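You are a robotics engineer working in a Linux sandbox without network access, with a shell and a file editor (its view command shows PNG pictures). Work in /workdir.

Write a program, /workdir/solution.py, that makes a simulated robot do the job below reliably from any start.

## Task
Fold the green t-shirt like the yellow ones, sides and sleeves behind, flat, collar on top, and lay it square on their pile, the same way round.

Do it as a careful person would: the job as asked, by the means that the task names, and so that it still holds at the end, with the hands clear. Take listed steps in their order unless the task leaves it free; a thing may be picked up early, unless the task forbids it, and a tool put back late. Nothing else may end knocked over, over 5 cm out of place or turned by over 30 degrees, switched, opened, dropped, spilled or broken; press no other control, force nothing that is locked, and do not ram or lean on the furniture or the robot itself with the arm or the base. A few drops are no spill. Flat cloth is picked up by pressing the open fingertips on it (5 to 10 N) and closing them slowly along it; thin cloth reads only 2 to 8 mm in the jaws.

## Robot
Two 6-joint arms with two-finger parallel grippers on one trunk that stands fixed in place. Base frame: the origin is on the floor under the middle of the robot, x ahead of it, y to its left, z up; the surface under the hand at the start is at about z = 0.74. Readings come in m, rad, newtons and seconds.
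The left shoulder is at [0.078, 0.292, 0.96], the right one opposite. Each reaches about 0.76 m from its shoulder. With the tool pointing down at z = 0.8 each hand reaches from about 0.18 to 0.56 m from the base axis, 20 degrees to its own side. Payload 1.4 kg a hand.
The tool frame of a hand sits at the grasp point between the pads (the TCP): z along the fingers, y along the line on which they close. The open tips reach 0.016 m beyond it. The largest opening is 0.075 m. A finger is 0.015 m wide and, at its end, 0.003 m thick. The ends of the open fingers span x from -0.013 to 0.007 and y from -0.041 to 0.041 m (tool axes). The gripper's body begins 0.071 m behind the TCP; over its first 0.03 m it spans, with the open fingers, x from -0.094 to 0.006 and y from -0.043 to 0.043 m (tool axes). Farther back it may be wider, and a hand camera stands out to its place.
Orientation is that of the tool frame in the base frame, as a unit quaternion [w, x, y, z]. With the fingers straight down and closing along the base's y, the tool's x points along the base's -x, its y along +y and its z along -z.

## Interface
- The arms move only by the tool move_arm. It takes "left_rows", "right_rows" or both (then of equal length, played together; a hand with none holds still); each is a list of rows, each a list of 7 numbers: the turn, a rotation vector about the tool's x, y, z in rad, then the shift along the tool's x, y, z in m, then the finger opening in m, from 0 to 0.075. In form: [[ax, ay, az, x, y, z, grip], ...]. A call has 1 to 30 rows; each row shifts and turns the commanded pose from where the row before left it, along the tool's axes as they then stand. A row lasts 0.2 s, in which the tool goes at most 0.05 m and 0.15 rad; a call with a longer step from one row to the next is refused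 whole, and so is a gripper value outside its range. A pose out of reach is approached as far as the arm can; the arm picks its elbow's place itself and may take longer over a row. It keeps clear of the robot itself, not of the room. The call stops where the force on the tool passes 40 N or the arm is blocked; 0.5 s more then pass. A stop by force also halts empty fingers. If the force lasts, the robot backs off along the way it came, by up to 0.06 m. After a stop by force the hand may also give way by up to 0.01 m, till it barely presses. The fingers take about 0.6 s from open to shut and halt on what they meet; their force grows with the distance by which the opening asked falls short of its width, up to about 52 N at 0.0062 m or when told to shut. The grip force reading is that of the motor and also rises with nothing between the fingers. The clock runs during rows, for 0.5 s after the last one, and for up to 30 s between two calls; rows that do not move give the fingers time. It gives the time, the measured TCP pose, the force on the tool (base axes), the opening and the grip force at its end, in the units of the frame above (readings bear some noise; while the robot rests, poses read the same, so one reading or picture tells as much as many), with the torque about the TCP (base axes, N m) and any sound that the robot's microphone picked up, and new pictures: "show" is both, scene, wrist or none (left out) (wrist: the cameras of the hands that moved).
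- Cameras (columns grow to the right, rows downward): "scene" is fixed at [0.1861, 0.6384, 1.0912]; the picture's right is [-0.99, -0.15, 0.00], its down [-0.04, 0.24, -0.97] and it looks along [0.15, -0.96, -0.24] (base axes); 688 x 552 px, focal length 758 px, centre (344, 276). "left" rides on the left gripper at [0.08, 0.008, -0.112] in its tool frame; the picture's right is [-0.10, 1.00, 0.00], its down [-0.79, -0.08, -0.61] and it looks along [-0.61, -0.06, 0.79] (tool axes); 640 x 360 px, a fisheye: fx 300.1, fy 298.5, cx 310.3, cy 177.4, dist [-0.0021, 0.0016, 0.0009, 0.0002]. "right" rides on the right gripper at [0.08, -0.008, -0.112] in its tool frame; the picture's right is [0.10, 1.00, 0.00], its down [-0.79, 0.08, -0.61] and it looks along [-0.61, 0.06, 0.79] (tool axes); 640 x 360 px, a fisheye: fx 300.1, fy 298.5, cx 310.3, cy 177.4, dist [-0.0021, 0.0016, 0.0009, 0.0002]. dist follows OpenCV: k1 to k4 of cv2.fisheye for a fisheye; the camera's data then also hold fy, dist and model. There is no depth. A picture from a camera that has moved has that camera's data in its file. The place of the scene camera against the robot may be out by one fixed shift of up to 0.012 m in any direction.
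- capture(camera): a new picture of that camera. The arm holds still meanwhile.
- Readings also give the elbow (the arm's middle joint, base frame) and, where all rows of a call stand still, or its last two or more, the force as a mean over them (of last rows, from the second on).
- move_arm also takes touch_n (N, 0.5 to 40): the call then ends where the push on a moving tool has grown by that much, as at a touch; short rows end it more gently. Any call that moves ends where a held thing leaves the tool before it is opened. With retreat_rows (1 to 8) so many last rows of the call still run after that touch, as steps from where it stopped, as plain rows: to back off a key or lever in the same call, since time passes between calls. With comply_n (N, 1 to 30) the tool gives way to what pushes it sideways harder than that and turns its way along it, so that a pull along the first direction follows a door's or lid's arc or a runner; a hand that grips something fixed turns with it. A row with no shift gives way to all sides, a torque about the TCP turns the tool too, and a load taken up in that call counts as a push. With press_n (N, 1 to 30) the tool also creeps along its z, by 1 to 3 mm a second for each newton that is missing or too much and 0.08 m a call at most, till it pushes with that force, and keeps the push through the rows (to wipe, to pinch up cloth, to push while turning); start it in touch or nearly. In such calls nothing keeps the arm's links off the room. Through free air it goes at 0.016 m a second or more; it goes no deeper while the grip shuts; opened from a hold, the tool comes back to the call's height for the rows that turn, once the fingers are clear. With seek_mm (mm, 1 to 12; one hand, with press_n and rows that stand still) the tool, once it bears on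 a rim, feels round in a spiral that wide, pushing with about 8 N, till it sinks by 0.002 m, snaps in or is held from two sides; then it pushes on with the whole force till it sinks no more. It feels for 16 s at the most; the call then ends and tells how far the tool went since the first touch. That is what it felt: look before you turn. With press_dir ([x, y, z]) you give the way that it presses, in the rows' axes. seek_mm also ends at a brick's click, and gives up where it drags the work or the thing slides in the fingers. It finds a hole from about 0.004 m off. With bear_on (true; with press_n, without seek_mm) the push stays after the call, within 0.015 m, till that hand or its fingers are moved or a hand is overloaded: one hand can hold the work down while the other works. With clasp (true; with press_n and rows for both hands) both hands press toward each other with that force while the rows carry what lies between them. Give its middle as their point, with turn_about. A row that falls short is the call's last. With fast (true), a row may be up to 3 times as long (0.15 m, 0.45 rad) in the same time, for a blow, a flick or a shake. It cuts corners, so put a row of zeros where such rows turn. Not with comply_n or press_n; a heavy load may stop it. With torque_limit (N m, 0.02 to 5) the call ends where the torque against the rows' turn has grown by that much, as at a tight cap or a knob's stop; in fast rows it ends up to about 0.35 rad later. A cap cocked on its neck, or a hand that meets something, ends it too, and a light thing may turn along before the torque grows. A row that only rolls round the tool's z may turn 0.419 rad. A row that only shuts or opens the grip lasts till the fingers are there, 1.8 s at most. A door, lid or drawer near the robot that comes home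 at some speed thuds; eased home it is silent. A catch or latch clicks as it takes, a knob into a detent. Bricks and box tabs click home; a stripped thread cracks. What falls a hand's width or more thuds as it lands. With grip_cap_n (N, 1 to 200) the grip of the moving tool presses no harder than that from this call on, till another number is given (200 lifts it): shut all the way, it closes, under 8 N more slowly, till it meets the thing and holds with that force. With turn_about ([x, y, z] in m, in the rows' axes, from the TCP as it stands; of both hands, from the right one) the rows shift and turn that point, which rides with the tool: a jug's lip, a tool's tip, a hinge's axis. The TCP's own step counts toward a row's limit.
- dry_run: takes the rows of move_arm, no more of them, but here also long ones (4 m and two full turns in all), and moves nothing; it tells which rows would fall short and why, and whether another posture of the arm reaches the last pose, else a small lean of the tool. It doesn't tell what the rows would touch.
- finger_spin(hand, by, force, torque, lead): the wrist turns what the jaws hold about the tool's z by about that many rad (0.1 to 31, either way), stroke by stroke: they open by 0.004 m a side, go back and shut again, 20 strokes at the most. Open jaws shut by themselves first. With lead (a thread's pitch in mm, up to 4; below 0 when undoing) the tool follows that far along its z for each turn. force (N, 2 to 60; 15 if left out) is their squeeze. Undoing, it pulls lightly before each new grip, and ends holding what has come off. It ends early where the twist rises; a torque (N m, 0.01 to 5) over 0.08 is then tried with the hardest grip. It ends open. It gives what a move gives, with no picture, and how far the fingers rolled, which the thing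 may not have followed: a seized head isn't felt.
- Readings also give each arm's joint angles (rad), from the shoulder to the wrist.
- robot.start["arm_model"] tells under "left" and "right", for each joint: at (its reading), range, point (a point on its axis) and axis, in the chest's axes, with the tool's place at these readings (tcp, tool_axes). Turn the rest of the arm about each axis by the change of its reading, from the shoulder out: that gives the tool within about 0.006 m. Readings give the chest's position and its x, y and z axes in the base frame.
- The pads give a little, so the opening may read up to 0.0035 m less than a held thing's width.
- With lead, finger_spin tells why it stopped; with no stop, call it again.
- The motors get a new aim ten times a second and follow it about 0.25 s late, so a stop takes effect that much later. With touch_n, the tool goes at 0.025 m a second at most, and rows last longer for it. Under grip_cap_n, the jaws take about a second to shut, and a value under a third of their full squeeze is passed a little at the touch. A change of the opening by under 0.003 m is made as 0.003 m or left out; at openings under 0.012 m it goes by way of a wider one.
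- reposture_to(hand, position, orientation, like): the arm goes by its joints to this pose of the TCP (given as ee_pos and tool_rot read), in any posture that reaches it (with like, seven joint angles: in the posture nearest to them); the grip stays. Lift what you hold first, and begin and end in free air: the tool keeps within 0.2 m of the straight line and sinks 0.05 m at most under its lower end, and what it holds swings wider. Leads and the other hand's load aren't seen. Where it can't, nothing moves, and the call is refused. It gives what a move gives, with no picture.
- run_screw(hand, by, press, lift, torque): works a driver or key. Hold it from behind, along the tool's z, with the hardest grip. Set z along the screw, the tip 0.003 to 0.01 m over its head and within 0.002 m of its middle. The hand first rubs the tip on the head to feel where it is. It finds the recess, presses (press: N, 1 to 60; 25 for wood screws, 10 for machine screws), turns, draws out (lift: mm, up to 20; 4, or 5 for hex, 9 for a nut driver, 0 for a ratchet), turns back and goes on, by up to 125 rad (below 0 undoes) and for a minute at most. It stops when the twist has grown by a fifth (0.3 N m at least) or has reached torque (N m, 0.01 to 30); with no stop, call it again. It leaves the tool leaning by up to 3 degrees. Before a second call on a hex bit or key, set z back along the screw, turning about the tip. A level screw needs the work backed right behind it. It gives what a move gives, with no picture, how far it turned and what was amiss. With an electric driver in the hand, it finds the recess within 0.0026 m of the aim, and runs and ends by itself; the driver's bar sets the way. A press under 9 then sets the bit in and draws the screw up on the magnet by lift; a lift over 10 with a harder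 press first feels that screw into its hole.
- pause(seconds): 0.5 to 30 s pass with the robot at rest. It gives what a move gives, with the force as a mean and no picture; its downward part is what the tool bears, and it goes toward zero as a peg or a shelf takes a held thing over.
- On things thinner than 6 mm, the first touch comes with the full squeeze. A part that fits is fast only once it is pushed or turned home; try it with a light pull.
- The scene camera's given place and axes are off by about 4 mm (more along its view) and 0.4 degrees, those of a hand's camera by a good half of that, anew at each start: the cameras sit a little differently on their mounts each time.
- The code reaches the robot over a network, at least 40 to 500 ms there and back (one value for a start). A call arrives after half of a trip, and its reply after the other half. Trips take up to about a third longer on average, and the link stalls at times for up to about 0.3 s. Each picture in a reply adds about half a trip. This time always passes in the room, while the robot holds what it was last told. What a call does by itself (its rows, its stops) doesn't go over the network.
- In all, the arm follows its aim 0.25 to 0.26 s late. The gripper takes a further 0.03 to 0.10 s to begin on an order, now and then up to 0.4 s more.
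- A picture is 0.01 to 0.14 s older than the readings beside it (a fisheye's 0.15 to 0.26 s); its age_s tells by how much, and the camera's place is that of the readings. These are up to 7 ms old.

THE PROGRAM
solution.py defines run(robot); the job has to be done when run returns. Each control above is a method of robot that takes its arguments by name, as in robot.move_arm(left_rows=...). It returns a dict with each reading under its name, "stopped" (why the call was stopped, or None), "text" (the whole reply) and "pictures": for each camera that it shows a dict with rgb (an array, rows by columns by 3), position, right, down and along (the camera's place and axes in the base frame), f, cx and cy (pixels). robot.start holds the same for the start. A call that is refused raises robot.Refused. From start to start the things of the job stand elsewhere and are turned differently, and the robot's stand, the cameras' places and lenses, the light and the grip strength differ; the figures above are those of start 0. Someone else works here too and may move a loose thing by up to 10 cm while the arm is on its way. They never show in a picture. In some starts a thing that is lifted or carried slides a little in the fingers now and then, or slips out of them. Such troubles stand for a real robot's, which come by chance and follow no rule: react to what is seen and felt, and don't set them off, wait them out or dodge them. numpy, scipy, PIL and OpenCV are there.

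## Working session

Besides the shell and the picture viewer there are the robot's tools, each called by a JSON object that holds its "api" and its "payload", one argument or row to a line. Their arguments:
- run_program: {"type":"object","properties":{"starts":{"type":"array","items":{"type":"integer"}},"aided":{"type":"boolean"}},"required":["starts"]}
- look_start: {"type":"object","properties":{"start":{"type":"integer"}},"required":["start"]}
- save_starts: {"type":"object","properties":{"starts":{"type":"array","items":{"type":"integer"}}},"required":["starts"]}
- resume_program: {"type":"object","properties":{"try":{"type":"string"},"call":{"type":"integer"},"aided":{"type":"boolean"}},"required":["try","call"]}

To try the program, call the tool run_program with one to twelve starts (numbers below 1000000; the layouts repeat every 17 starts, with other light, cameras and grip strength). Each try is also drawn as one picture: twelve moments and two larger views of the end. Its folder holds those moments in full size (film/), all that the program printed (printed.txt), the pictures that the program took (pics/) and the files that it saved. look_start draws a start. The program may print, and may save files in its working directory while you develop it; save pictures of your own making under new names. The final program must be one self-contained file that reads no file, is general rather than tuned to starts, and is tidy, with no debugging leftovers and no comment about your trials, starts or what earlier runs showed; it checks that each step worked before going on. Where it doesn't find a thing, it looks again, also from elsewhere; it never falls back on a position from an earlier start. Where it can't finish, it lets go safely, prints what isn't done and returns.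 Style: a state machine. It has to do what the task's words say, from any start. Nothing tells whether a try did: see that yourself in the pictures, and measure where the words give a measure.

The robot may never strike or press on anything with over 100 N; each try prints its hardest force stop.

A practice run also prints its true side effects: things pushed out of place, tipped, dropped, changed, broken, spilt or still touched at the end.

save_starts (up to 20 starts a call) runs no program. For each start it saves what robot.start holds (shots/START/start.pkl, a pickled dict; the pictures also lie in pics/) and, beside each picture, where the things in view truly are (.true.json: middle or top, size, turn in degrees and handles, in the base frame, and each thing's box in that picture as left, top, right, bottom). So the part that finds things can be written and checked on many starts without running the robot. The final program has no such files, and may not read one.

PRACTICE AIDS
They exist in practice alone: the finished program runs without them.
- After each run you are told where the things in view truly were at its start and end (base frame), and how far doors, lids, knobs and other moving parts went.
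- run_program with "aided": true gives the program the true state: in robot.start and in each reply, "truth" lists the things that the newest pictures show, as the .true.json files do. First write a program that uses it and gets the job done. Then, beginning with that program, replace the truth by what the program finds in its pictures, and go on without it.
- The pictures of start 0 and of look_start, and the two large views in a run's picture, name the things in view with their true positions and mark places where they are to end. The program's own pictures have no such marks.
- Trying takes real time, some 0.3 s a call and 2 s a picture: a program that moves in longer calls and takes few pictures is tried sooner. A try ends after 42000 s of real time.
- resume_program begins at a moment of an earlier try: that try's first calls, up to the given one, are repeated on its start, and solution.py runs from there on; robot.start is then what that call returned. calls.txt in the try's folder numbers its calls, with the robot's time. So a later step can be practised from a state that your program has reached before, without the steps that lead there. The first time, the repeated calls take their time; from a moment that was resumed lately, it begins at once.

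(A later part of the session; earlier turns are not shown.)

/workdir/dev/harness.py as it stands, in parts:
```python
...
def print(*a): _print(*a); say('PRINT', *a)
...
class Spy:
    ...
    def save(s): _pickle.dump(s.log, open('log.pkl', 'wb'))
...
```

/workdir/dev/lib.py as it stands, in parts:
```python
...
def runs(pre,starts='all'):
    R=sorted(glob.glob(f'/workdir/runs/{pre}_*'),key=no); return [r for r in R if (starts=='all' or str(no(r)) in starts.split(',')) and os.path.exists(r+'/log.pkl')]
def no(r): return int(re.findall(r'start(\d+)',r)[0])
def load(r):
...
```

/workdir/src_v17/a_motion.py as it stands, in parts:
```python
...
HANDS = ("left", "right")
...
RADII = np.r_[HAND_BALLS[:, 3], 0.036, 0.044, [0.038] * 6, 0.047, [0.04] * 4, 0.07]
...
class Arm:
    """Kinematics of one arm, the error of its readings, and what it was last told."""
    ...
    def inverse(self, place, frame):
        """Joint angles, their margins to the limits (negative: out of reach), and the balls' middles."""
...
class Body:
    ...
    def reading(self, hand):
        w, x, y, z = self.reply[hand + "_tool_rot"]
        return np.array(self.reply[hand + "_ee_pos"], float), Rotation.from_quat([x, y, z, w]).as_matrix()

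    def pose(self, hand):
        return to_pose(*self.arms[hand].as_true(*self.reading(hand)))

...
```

```bash
cd /workdir; grep -B4 -A8 STOP runs/023_start10418/say.txt | cut -c1-220; echo; grep -E "fold_half|check_strip.*cor|KNOW" runs/023_start10452/say.txt | uniq | cut -c1-200; for r in runs/023_*; do echo $r $(grep -oE "^[0-9]+ ((centre|tuck|square|fold_half|fold_side|tow)[0-9])(.pinch.rise)?" $r/say.txt | cut -d' ' -f2 | awk '!s[$0]++' | tr '\n' ' '); done
```

```text
19 fold_side1.pinch.press n=3 t=30.5 rt=259 | l [248,-122,748,2,1,-15] d[-4,5,1] F[-2,2,1] w=28.1/0 | r [514,-209,746,-40,-1,16] d[1,-1,0] F[0,0,1] w=27.9/0
20 fold_side1.pinch.press.still n=5 t=32.2 rt=316 | l [244,-123,743,2,0,-16] d[-8,3,-3] F[4,0,9] w=28.1/0 | r [517,-210,739,-41,0,16] d[5,-2,-6] F[-4,-2,12] w=27.7/0
21 fold_side1.pinch.still n=1 t=33.6 rt=383 | l [240,-121,744,2,1,-17] d[-8,7,6] F[4,-2,10] w=2.3/45 | r [523,-207,739,-41,1,17] d[7,2,5] F[-3,0,9] w=2.9/59
22 fold_side1.carry n=14 t=37.7 rt=583 | l [254,-15,756,-4,-6,-4] d[-4,5,1] F[1,0,0] w=2.3/44 | r [542,11,789,24,-6,17] d[22,-10,32] F[-3,-2,3] w=2.7/59
  STOP fold_side1.carry stopped in row 14 (right hand): the arm was blocked (forearm on the other arm); the commanded pose is now the measured one []
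23 fold_side1.carry n=2 t=38.8 rt=652 | l [256,-18,756,-4,-7,-4] d[-3,2,1] F[-1,1,-1] w=2.3/44
  STOP fold_side1.carry stopped in row 2 (right hand): the force on the tool passed its limit at 40 N (the readings are from after the stop); the commanded pose is now the measured one []
24 fold_side1.release.still n=1 t=40.4 rt=722 | l [255,-16,756,-4,-7,-4] d[-1,2,0] F[1,0,0] w=20.4/0
25 fold_side1.release n=3 t=41.7 rt=772 | l [261,14,800,-1,-10,-4] d[3,0,-1] F[3,-2,-1] w=20.4/0
26 fold_side1 n=8 t=44.1 rt=861 | l [463,328,930,2,0,11] d[3,-2,1] F[-2,1,0] w=20.4/0
27 fold_side1.carry n=4 t=45.6 rt=919 | r [490,-6,726,26,-5,8] d[-27,-26,-35] F[-3,-2,0] w=2.7/59
28 fold_side1.release.still n=1 t=46.7 rt=963 | r [501,5,735,26,-4,10] d[-17,-16,-24] F[4,3,12] w=19.5/0
29 fold_side1.release n=3 t=47.9 rt=1009 | r [482,14,750,27,-4,9] d[-20,-19,-31] F[-3,-4,1] w=19.7/0
30 fold_side1 n=8 t=50.3 rt=1075 | r [454,-339,928,0,-6,4] d[-5,-7,-1] F[0,1,0] w=19.7/0
31 check_shirt2.go n=5 t=52.0 rt=1078 | l [434,173,976,-76,10,-4] d[-4,-3,-4] F[-2,1,-1] w=20.4/0 | r [432,-140,953,76,-7,0] d[-5,1,-6] F[0,0,-1] w=19.7/0

  KNOW shirt None neck None pack None pile None bulge None
  KNOW shirt <0.217,0.054,-12.3> neck None pack None pile <0.493,-0.452,-22.8> bulge None
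  KNOW shirt <0.250,0.008,-1.0> neck None pack None pile <0.493,-0.452,-22.8> bulge None
  KNOW shirt <0.244,0.012,-1.7> neck None pack None pile <0.493,-0.452,-22.8> bulge None
  KNOW shirt <0.238,0.002,-1.3> neck None pack None pile <0.493,-0.452,-22.8> bulge None
  RES check_strip1.views <0.238,0.002,-1.3> 0.777 cor [[-3,-65,8],[376,-58,9],[395,60,2],[0,90,9],[380,10,2]]
  KNOW shirt <0.233,0.015,-2.8> neck <0.228,0.022,-2.6> pack None pile <0.493,-0.452,-22.8> bulge [0.229 0.088]
37 fold_half1.hover.go n=5 t=70.8 rt=1227 | l [590,82,780,-76,0,28] d[-3,7,-1] F[-4,2,0] w=48.9/0 | r [576,-75,777,73,1,30] d[-11,-12,-3] F[-3,-1,0] w=48.6/0
38 fold_half1.views n=1 t=71.6 rt=1231 | l [593,77,783,-76,0,29] d[1,-1,2] F[-5,2,1] w=48.9/0 | r [581,-69,779,73,0,32] d[-1,-1,0] F[-4,-1,0] w=48.6/0
39 fold_half1.pinch.hover.go n=1 t=73.5 rt=1237 | l [596,67,780,-77,-1,33] d[-2,2,-1] F[-2,0,-1] w=48.9/0 | r [588,-62,779,74,0,36] d[-2,-2,-1] F[2,1,1] w=48.6/0
40 fold_half1.pinch.views n=1 t=74.3 rt=1241 | l [599,64,782,-77,0,34] d[2,-2,1] F[-5,1,-1] w=48.9/0 | r [590,-59,780,74,0,37] d[1,2,1] F[2,0,1] w=48.6/0
41 fold_half1.pinch.press n=3 t=76.0 rt=1272 | l [605,62,751,-77,0,34] d[2,-1,1] F[1,0,1] w=33.0/0 | r [592,-58,751,73,0,37] d[1,2,2] F[-1,0,2] w=32.7/0
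42 fold_half1.pinch.press.still n=5 t=77.8 rt=1353 | l [605,58,746,-77,0,36] d[3,-5,-4] F[-4,3,10] w=33.0/1 | r [594,-53,745,74,0,39] d[3,7,-4] F[-3,-2,9] w=32.7/0
43 fold_half1.pinch.still n=1 t=78.8 rt=1400 | l [608,56,747,-78,0,36] d[5,-7,4] F[-3,2,7] w=2.1/59 | r [594,-50,745,74,0,39] d[2,9,4] F[-4,-2,7] w=0.0/45
44 fold_half1.pinch.rise n=2 t=80.0 rt=1442 | r [599,-47,777,74,-1,38] d[4,2,-6] F[1,0,-2] w=0.0/46
45 fold_half1.pinch.still n=1 t=81.0 rt=1470 | r [593,-50,776,73,0,37] d[-1,0,-8] F[0,-1,-1] w=40.5/0
46 fold_half1.pinch.rise n=2 t=82.1 rt=1502 | l [612,56,754,-76,-2,40] d[3,0,-4] F[-5,1,1] w=1.8/59
47 fold_half1.pinch.release.still n=1 t=83.1 rt=1529 | l [614,54,755,-76,-2,41] d[5,-2,-3] F[-5,2,2] w=19.8/0
48 fold_half1.pinch.release n=3 t=84.4 rt=1564 | l [642,57,783,-72,1,45] d[3,-2,-9] F[0,-1,-1] w=19.8/0
PRINT fold_half: the fingers got no hold of the cloth
  RES check_strip2.views <0.233,0.015,-2.8> 0.776 cor [[24,-79,8],[416,-47,2],[416,55,2],[21,77,9],[402,5,2]]
  KNOW shirt <0.251,0.017,-3.7> neck <0.245,0.017,-2.3> pack None pile <0.493,-0.452,-22.8> bulge [0.261 0.088]
53 fold_half2.hover.go n=5 t=92.0 rt=1585 | l [603,80,774,-74,1,31] d[-3,11,-7] F[-2,2,0] w=54.9/0 | r [599,-74,775,72,0,29] d[-3,-8,-4] F[-4,-2,-1] w=54.6/0
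54 fold_half2.views n=1 t=92.8 rt=1590 | l [606,75,778,-75,1,32] d[1,0,0] F[-4,1,1] w=54.9/0 | r [603,-69,779,72,0,31] d[3,1,2] F[-3,-1,0] w=54.6/0
55 fold_half2.pinch.hover.go n=1 t=94.8 rt=1596 | l [609,65,780,-76,1,36] d[0,1,-2] F[-4,0,0] w=54.9/0 | r [606,-60,776,73,0,36] d[0,0,-4] F[4,1,0] w=54.6/0
56 fold_half2.pinch.views n=1 t=95.6 rt=1601 | l [609,65,780,-76,1,36] d[0,1,-1] F[-3,1,0] w=54.9/0 | r [606,-60,776,73,0,36] d[0,0,-2] F[5,2,-1] w=54.6/0
57 fold_half2.pinch.press n=3 t=97.0 rt=1618 | l [613,66,754,-77,0,36] d[1,0,4] F[0,0,1] w=39.0/0 | r [609,-61,754,73,0,36] d[0,-1,5] F[1,0,1] w=38.7/0
58 fold_half2.pinch.press.still n=5 t=98.7 rt=1677 | l [613,62,747,-77,0,37] d[1,-4,-4] F[-3,2,8] w=39.0/0 | r [612,-56,745,73,0,38] d[2,4,-3] F[-5,-2,8] w=38.7/0
59 fold_half2.pinch.still n=1 t=104.3 rt=1885 | l [615,58,747,-78,0,39] d[3,-7,4] F[0,1,8] w=3.0/27 | r [614,-53,746,73,0,38] d[4,6,4] F[-4,-2,6] w=0.0/46
60 fold_half2.pinch.rise n=2 t=105.5 rt=1927 | r [623,-50,782,73,-2,38] d[8,3,-1] F[-4,-1,0] w=0.0/44
61 fold_half2.pinch.still n=1 t=106.7 rt=1973 | r [621,-51,782,73,-1,37] d[5,2,-1] F[-5,-1,0] w=46.5/0
62 fold_half2.pinch.rise n=1 t=107.7 rt=2005 | l [617,58,751,-74,-2,40] d[2,1,-7] F[5,-1,1] w=3.0/27
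63 fold_half2.pinch.release.still n=1 t=108.8 rt=2035 | l [618,57,751,-74,-2,40] d[3,0,-8] F[5,0,0] w=19.8/0
64 fold_half2.pinch.release n=3 t=110.0 rt=2069 | l [645,64,777,-70,1,44] d[2,2,-11] F[6,-1,0] w=19.8/0
PRINT fold_half: the fingers got no hold of the cloth
  RES check_strip3.views <0.251,0.017,-3.7> 0.776 cor [[26,-84,9],[417,-41,2],[412,59,5],[19,72,10],[402,9,2]]
  KNOW shirt <0.269,0.011,-2.9> neck <0.262,0.010,-1.1> pack None pile <0.493,-0.452,-22.8> bulge [0.206 0.089]
69 fold_half3.hover.go n=5 t=118.0 rt=2101 | l [621,81,780,-64,2,32] d[-2,10,-1] F[-4,1,0] w=54.9/0 | r [618,-73,773,68,-2,30] d[-3,-8,-7] F[-4,-1,0] w=54.6/0
70 fold_half3.views n=1 t=118.8 rt=2110 | l [623,78,781,-64,2,32] d[1,2,1] F[-5,1,0] w=54.9/0 | r [619,-70,775,68,-2,31] d[0,-1,-1] F[-4,-1,0] w=54.6/0
71 fold_half3.pinch.hover.go n=1 t=121.1 rt=2116 | l [624,65,781,-70,1,37] d[0,3,0] F[-4,0,0] w=54.9/0 | r [627,-64,779,71,-1,34] d[3,-1,0] F[1,1,0] w=54.6/0
72 fold_half3.pinch.views n=1 t=121.9 rt=2119 | l [623,64,782,-70,1,37] d[0,0,0] F[0,0,1] w=54.9/0 | r [626,-63,779,71,-1,35] d[1,0,0] F[1,2,1] w=54.6/0
73 fold_half3.pinch.press n=3 t=123.4 rt=2136 | l [620,64,751,-71,0,37] d[-3,1,0] F[0,0,1] w=39.0/0 | r [623,-67,751,71,0,33] d[-3,-3,2] F[0,0,0] w=38.4/0
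74 fold_half3.pinch.press.still n=5 t=125.1 rt=2191 | l [623,58,747,-72,0,39] d[0,-5,-4] F[0,1,10] w=39.0/0 | r [624,-63,744,72,1,35] d[-2,1,-5] F[0,0,10] w=38.7/0
75 fold_half3.pinch.still n=1 t=126.3 rt=2239 | l [625,55,747,-72,0,40] d[1,-7,4] F[-7,2,7] w=2.7/59 | r [624,-59,744,72,1,36] d[-1,5,4] F[1,0,10] w=0.0/45
76 fold_half3.pinch.rise n=2 t=127.6 rt=2283 | r [626,-60,773,72,-1,35] d[1,-2,-9] F[5,1,-2] w=0.0/45
77 fold_half3.pinch.still n=1 t=128.9 rt=2321 | r [622,-61,772,72,-1,35] d[-2,-3,-10] F[-1,0,-2] w=46.8/0
78 fold_half3.pinch.rise n=1 t=129.8 rt=2349 | l [627,55,752,-72,0,40] d[2,0,-6] F[-2,1,0] w=2.7/59
79 fold_half3.pinch.release.still n=1 t=130.8 rt=2373 | l [626,55,751,-72,-1,40] d[0,0,-7] F[3,0,0] w=19.5/0
80 fold_half3.pinch.release n=3 t=132.1 rt=2400 | l [650,60,779,-69,3,45] d[0,-1,-10] F[0,1,-2] w=19.5/0
PRINT fold_half: the fingers got no hold of the cloth
  RES check_strip4.views <0.269,0.011,-2.9> 0.775 cor [[22,-71,9],[414,-47,2],[412,56,7],[22,85,10],[402,4,2]]
  KNOW shirt <0.287,0.018,-4.2> neck <0.280,0.021,-3.7> pack None pile <0.493,-0.452,-22.8> bulge [0.215 0.088]
85 fold_half4.hover.go n=5 t=139.1 rt=2421 | l [635,78,775,-69,1,40] d[-7,13,-7] F[3,-1,0] w=54.6/0 | r [632,-79,773,67,-2,33] d[-2,-10,-7] F[-3,-2,0] w=54.9/0
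86 fold_half4.views n=1 t=140.0 rt=2427 | l [637,77,776,-68,1,40] d[-2,5,-2] F[3,-1,1] w=54.6/0 | r [633,-78,775,67,-2,33] d[0,-3,-2] F[-5,-1,0] w=54.9/0
87 fold_half4.pinch.hover.go n=1 t=141.5 rt=2430 | l [635,61,781,-69,1,41] d[-2,6,0] F[-4,1,0] w=54.6/0 | r [637,-72,780,66,-1,35] d[1,-5,1] F[0,0,1] w=54.9/0
88 fold_half4.pinch.views n=1 t=142.3 rt=2433 | l [635,60,781,-69,1,42] d[-2,2,0] F[-5,2,1] w=54.6/0 | r [637,-71,781,66,-1,35] d[1,-2,1] F[-5,-1,0] w=54.9/0
89 fold_half4.pinch.press n=3 t=143.8 rt=2447 | l [634,59,754,-69,0,42] d[0,1,2] F[-1,1,1] w=38.7/0 | r [637,-68,751,66,0,35] d[0,-2,2] F[-1,1,0] w=38.7/0
90 fold_half4.pinch.press.still n=5 t=145.6 rt=2489 | l [637,53,748,-69,0,43] d[3,-5,-4] F[-6,2,8] w=38.7/0 | r [640,-63,744,66,0,37] d[2,2,-4] F[-3,-2,9] w=39.0/0
91 fold_half4.pinch.still n=1 t=146.8 rt=2524 | l [637,50,747,-70,0,44] d[2,-7,4] F[-5,1,6] w=2.4/59 | r [639,-62,744,66,0,37] d[1,4,3] F[-2,0,6] w=0.0/45
92 fold_half4.pinch.rise n=2 t=148.0 rt=2554 | r [643,-61,775,66,-2,37] d[3,1,-6] F[0,0,-1] w=0.0/45
93 fold_half4.pinch.still n=1 t=149.2 rt=2585 | r [639,-62,773,66,-1,37] d[-1,0,-8] F[-1,-1,0] w=47.4/0
94 fold_half4.pinch.rise n=1 t=150.1 rt=2611 | l [639,46,755,-70,1,43] d[1,-3,-4] F[-4,0,0] w=2.4/59
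95 fold_half4.pinch.release.still n=1 t=155.7 rt=2763 | l [637,47,752,-69,0,43] d[-1,-2,-7] F[4,0,0] w=20.4/0
96 fold_half4.pinch.release n=3 t=157.1 rt=2795 | l [662,51,779,-66,3,46] d[1,0,-11] F[2,-1,-1] w=20.4/0
PRINT fold_half: the fingers got no hold of the cloth
  RES check_strip5.views <0.287,0.018,-4.2> 0.775 cor [[19,-67,9],[410,-50,2],[409,52,12],[23,90,10],[399,1,2]]
  KNOW shirt <0.305,0.030,-7.5> neck <0.298,0.042,-6.7> pack None pile <0.493,-0.452,-22.8> bulge [0.212 0.088]
  KNOW shirt <0.250,0.008,-1.0> neck <0.298,0.042,-6.7> pack None pile <0.493,-0.452,-22.8> bulge [0.212 0.088]
  KNOW shirt <0.270,-0.007,4.4> neck <0.298,0.042,-6.7> pack None pile <0.493,-0.452,-22.8> bulge [0.212 0.088]
  RES check_strip6.views <0.270,-0.007,4.4> 0.776 cor [[1,78,8],[5,-79,9],[391,-38,2],[379,64,11],[374,12,2]]
PRINT Not done: the shirt is not folded and square on the pile; the step 'fold_half' did not work.
  KNOW shirt <0.270,-0.007,4.2> neck <0.254,-0.009,6.6> pack None pile <0.493,-0.452,-22.8> bulge [0.274 0.088]
runs/023_start10418 centre1 fold_side1 fold_side2 fold_half1 tow1 square1 square2
runs/023_start10435 centre1 fold_side1 fold_side2 fold_half1 tow1 square1
runs/023_start10452 centre1 fold_side1 fold_side2 fold_half1 fold_half1.pinch.rise fold_half2 fold_half2.pinch.rise fold_half3 fold_half3.pinch.rise fold_half4 fold_half4.pinch.rise centre2
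runs/023_start10469 centre1 fold_side1 fold_side1.pinch.rise fold_side2 fold_half1 tow1 square1
runs/023_start10486 centre1 fold_side1 fold_side2 fold_side2.pinch.rise fold_half1 tow1 square1
runs/023_start10500 centre1 fold_side1 fold_side2 fold_side2.pinch.rise fold_half1 tow1 square1
runs/023_start10517 centre1 fold_side1 fold_side2 fold_half1 tow1 square1 square2
runs/023_start10539 centre1 fold_side1 fold_side2 fold_half1 tow1 square1
runs/023_start10549 centre1 fold_side1 fold_side2 fold_half1 tow1 square1
runs/023_start10564 centre1 centre2 fold_side1 fold_side2 fold_side2.pinch.rise fold_half1 tow1 square1
runs/023_start10586 centre1 fold_side1 fold_side2 fold_half1 tow1 square1
runs/023_start10604 centre1 fold_side1 fold_side2 fold_half1 tow1 square1
```

```bash
cd /workdir/dev && python tags.py 6 240 023 10452 $(for k in 1 2 3 4; do for h in left right; do echo "fold_half$k.pinch.views/$h/160,20,480,260 fold_half$k.pinch.press/$h/160,20,480,260 fold_half$k.pinch.still#0/$h/160,20,480,260"; done; done)
```

```text
(1920, 960)
```

View /workdir/dev/v.png

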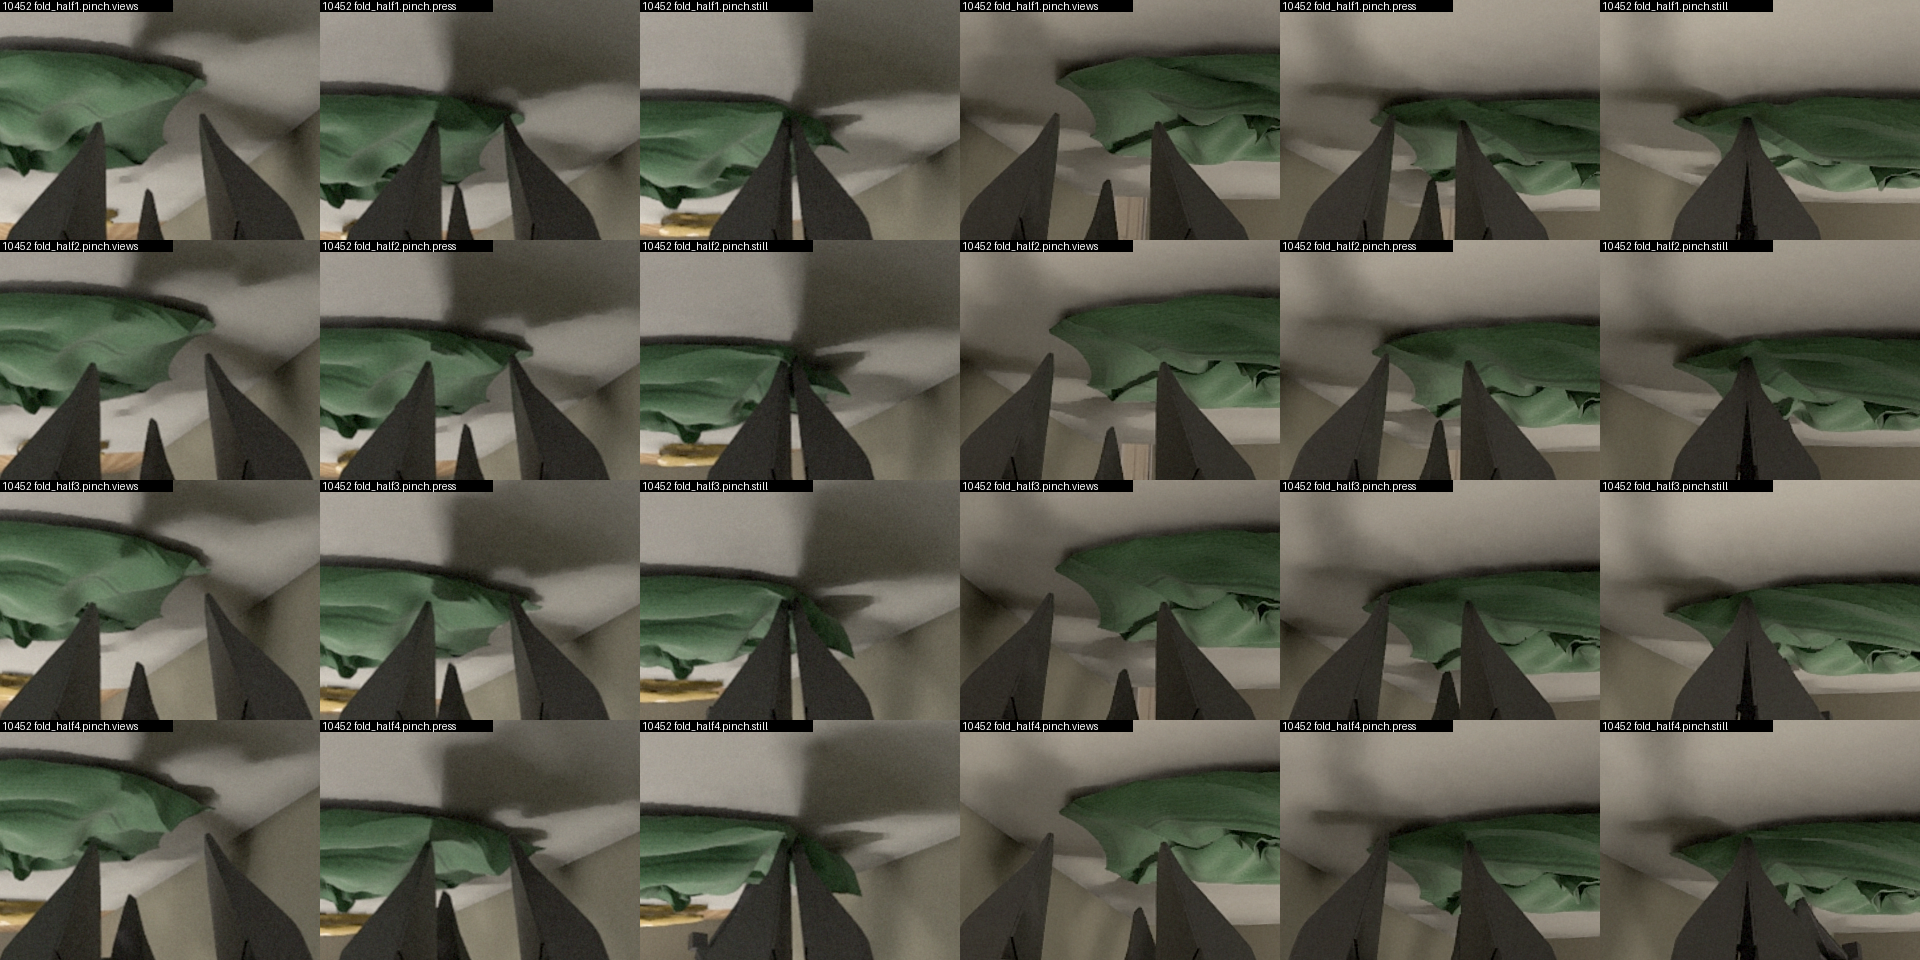

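```bash
cd /workdir/dev; ls; cat > c40.py <<'EOF'
from lib import *
for r in sum([runs(p) for p in sys.argv[1:]],[]):
    L,b=load(r); out=[]
    for t in ('fold_side1.carry','fold_side2.carry'):
        d=[d for d in L if d['tag']==t][0]; b.reply=d; B={}; Q={}
        for h in HANDS:
            p,f=b.reading(h); q,_,bl=b.arms[h].inverse(p[None],f[None]); B[h]=bl[0]; Q[h]=abs(q[0]-np.array(d[h+'_joint angles'])[Arm.USED]).max()
        D=np.linalg.norm(B['left'][:,None]-B['right'],axis=-1)-RADII[:,None]-RADII; i,j=np.unravel_index(D.argmin(),D.shape)
        out.append(f"{D.min()*1000:3.0f} l{i:2d} r{j:2d} dq{max(Q.values()):.2f} L{(b.pose('left')*[1e3,1e3,1e3,1,1,1]).round().astype(int)} R{(b.pose('right')*[1e3,1e3,1e3,1,1,1]).round().astype(int)} {'STOP' if d['stopped'] else ''}")
    print(no(r),' | '.join(out))
EOF
OMP_NUM_THREADS=1 python c40.py 023; grep -h "STOP" ../runs/0{17,18,19,20,21,22,23}_*/say.txt | cut -c1-140 | sed 's/row [0-9]*//' | sort | uniq -c | sort -rn | head -20
```

```text
base.py
c1.py
c10.py
c11.py
c12.py
c13.py
c14.py
c15.py
c16.py
c17.py
c18.py
c19.py
c2.py
c20.py
c21.py
c22.py
c23.py
c24.py
c25.py
c26.py
c27.py
c28.py
c29.py
c3.py
c30.py
c31.py
c32.py
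c33.py
c34.py
c35.py
c36.py
c37.py
c38.py
c39.py
c4.py
c5.py
c6.py
c7.py
c8.py
c9.py
e1.py
e10.py
e11.py
e12.py
e13.py
e14.py
e15.py
e16.py
e17.py
e2.py
e3.py
e4.py
e5.py
e6.py
e7.py
e8.py
e9.py
ed.py
fake.py
fake_hooks.py
harness.py
k1.py
k2.py
k3.py
k4.py
k5.py
lib.py
m0.png
m1.png
m2.png
mont.py
p1.py
p2.py
p3.py
p4.py
p5.py
pl.py
pl2.py
prim.py
probes.pkl
probes2.pkl
r1.py
r2.py
ref_err.txt
res.py
t1.py
t2.py
t3.py
t4.py
t5.py
t6.py
t7.py
t8.py
tags.py
top.py
tow_016.pkl
tr.py
v.png
v1.png
v2.png
10418  30 l21 r26 dq0.00 L[254 -15 756  -4  -6  -4] R[542  11 789  24  -6  17] STOP |  40 l26 r21 dq0.00 L[517   0 759 -34   5  12] R[257  36 754 -14   8  -7] 
10435  36 l 5 r12 dq0.01 L[263 -21 755  -4  -8  -4] R[517  11 758  32  -2  13]  |  20 l26 r21 dq0.00 L[511 -19 761 -34   3  12] R[255  32 753 -11   5  -6] 
10452  34 l21 r26 dq0.00 L[263 -24 754  -3  -4  -4] R[521   9 761  22   5  13]  |  37 l12 r 6 dq0.01 L[512 -16 761 -36   3  13] R[262  35 752 -13   9  -7] 
10469  17 l21 r26 dq0.01 L[257 -42 747  -3  -3  -4] R[526   9 765  23   3  14]  |  34 l12 r 5 dq0.00 L[502 -18 761 -17   0  12] R[252  25 753  -3   6  -6] 
10486  27 l21 r26 dq0.00 L[262 -20 750  -5  -2  -4] R[532   7 759  19   3  13]  |  19 l26 r21 dq0.00 L[510 -10 760 -33   0  13] R[267  63 751  -8   7  -5] 
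10500  37 l 5 r12 dq0.01 L[275 -38 753   0 -14  -3] R[526  14 758  34  -8  21]  |  21 l12 r12 dq0.00 L[514 -14 758 -30   9  16] R[267  45 752 162 -18  12] 
10517  34 l21 r18 dq0.01 L[275 -42 754  -9 -12   0] R[528  16 761  28  -4  22]  |  37 l12 r12 dq0.00 L[520 -10 758 -25   8  17] R[272  20 752 163 -18   9] 
10539  28 l12 r12 dq0.00 L[ 267  -33  755 -163   18   13] R[526   8 756  25  -7  17]  |  37 l19 r13 dq0.00 L[521 -20 758 -39  12  18] R[272  34 754  -9  14  -5] 
10549  38 l12 r12 dq0.00 L[ 274   16  754 -155   19   16] R[528  82 757  40  -7  25]  |  36 l26 r21 dq0.00 L[528  60 760 -15  -1  10] R[272  77 755  20  17   0] 
10564  33 l12 r12 dq0.00 L[ 275  -23  752 -166   18    9] R[527  20 759  27  -9  20]  |  21 l12 r12 dq0.01 L[522   5 760 -25   8  18] R[291  64 751 159 -21   9] 
10586  29 l12 r12 dq0.00 L[ 272  -36  754 -166   15   12] R[522  19 758  27 -10  20]  |  43 l12 r12 dq0.00 L[521  -5 763 -29   7  18] R[266  14 752 159 -17  21] 
10604  40 l12 r12 dq0.00 L[ 269  -22  754 -164   17   12] R[518  10 758  27  -9  17]  |  30 l12 r12 dq0.00 L[517 -16 759 -25   3  19] R[262  32 753 162 -16  23] 
      2   STOP fold_half1.pinch.rise stopped in  (right hand): the held thing left the tool; the commanded pose is now the measured one []
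      1   STOP square2.release None ["right hand out of re:  (row 1: the arm would meet the robot's body; short by 0.007 m and 0.07 rad)"]
      1   STOP square1.release.rise None ["right hand out of re:  (row 1: the arm would meet the robot's body; short by 0.02 m and 0.035 rad)"]
      1   STOP square1.release None ["right hand out of re:  (row 8: the arm would meet the robot's body; short by 0.001 m and 0.052 rad)"]
      1   STOP fold_side2.carry stopped in  (right hand): the held thing left the tool; the commanded pose is now the measured one []
      1   STOP fold_side1.carry stopped in  (right hand): the force on the tool passed its limit at 40 N (the readings are from after the stop)
      1   STOP fold_side1.carry stopped in  (right hand): the arm was blocked (forearm on the other arm); the commanded pose is now the measur
      1   STOP fold_half1.release None ["right hand out of re:  (row 7: the arm would meet the robot's body; short by 0.006 m and 0.122 rad)"]
      1   STOP fold_half1.release None ["left hand out of rea:  (row 8: the arm would meet the robot's body; short by 0.006 m and 0.07 rad)"]
```

```bash
cd /workdir/dev && cat > c41.py <<'EOF'
from lib import *
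from PIL import Image
ims=[]
for r in runs('023','10418,10469,10452'):
    L,b=load(r); d=[d for d in L if d['tag']=='fold_side1.carry'][0]; b.reply=d; B={}
    for h in HANDS:
        p,f=b.reading(h); q,_,bl=b.arms[h].inverse(p[None],f[None]); B[h]=bl[0]; print(h,np.degrees(b.arms[h].error),d[h+'_elbow'],d[h+'_joint angles'],d[h+'_wrist_force'])
    D=np.linalg.norm(B['left'][:,None]-B['right'],axis=-1)-RADII[:,None]-RADII
    for k in np.argsort(D.ravel())[:7]:
        i,j=np.unravel_index(k,D.shape); print(no(r),i,j,round(D[i,j]*1000),B['left'][i],B['right'][j])
    P=d['pictures']['scene']; im=P['rgb'].copy()
    for h in HANDS:
        for c,rad in zip(B[h],RADII):
            s=(c-P['position'])@np.array([P['right'],P['down'],P['along']]).T
            if s[2]>.05: cv2.circle(im,(int(P['cx']+P['f']*s[0]/s[2]),int(P['cy']+P['f']*s[1]/s[2])),int(P['f']*rad/s[2]),(255,0,0) if h=='left' else (0,0,255))
    ims.append(im)
Image.fromarray(np.hstack(ims)).save('v.png')
EOF
python c41.py; ls ../runs/023_start10418/film; sed -n 20,30p ../runs/023_start10418/calls.txt | cut -c1-250
```

```text
left [3.038 1.685 1.818] [0.1722, 0.16, 1.171] [0.894, 0.648, 0.0, 1.852, 0.559, 1.417, 0.855] [1.2, 0.3, 0.4]
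right [ 5.431  0.391 -0.629] [0.2811, -0.1369, 1.03] [0.637, 1.302, 0.0, 0.424, 1.052, 1.742, 0.188] [-2.6, -1.7, 2.9]
10418 21 26 30 [0.295 0.008 1.011] [ 0.281 -0.137  1.03 ]
10418 13 26 32 [ 0.34  -0.048  0.942] [ 0.281 -0.137  1.03 ]
10418 14 26 36 [0.296 0.006 0.987] [ 0.281 -0.137  1.03 ]
10418 21 17 42 [0.295 0.008 1.011] [ 0.353 -0.083  1.076]
10418 21 18 43 [0.295 0.008 1.011] [ 0.386 -0.059  1.07 ]
10418 13 12 48 [ 0.34  -0.048  0.942] [ 0.419 -0.017  0.882]
10418 21 16 53 [0.295 0.008 1.011] [ 0.321 -0.107  1.083]
left [2.984 1.306 1.419] [0.179, 0.1479, 1.1589] [0.904, 0.716, 0.0, 1.731, 0.642, 1.452, 0.869] [0.0, 1.0, 0.1]
right [ 5.554  0.42  -0.611] [0.281, -0.153, 1.0561] [0.586, 1.197, 0.0, 0.742, 0.871, 1.538, 0.222] [-0.3, 0.0, 0.3]
10452 21 26 34 [ 0.305 -0.011  1.009] [ 0.281 -0.153  1.056]
10452 5 12 41 [ 0.33  -0.048  0.842] [ 0.411 -0.031  0.862]
10452 21 18 41 [ 0.305 -0.011  1.009] [ 0.394 -0.078  1.068]
10452 6 12 43 [ 0.332 -0.004  0.836] [ 0.411 -0.031  0.862]
10452 21 17 43 [ 0.305 -0.011  1.009] [ 0.363 -0.099  1.083]
10452 14 26 45 [ 0.306 -0.012  0.985] [ 0.281 -0.153  1.056]
10452 2 12 47 [ 0.326 -0.029  0.818] [ 0.411 -0.031  0.862]
left [3.162 1.743 1.145] [0.1788, 0.1351, 1.149] [0.946, 0.77, 0.0, 1.662, 0.667, 1.45, 0.911] [-4.1, 4.1, 0.0]
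right [ 5.67  -0.285 -1.187] [0.2799, -0.1519, 1.0589] [0.59, 1.189, 0.0, 0.742, 0.871, 1.56, 0.222] [0.2, -2.9, 1.6]
10469 21 26 17 [ 0.299 -0.031  1.003] [ 0.28  -0.152  1.058]
10469 14 26 31 [ 0.3   -0.032  0.979] [ 0.28  -0.152  1.058]
10469 20 26 37 [ 0.284 -0.01   1.034] [ 0.28  -0.152  1.058]
10469 21 17 38 [ 0.299 -0.031  1.003] [ 0.361 -0.098  1.086]
10469 21 18 40 [ 0.299 -0.031  1.003] [ 0.393 -0.077  1.072]
10469 13 26 48 [ 0.34  -0.087  0.932] [ 0.28  -0.152  1.058]
10469 6 12 50 [ 0.325 -0.023  0.83 ] [ 0.412 -0.03   0.865]
00_0s.png
01_18s.png
02_29s.png
03_44s.png
04_57s.png
05_71s.png
06_91s.png
07_106s.png
08_125s.png
09_144s.png
10_160s.png
11_172s.png
20 32.2 s move_arm
21 33.6 s move_arm
22 37.7 s move_arm
23 38.8 s move_arm
24 40.4 s move_arm
25 41.7 s move_arm
26 44.1 s move_arm
27 45.6 s move_arm
28 46.7 s move_arm
29 47.9 s move_arm
30 50.3 s move_arm
```

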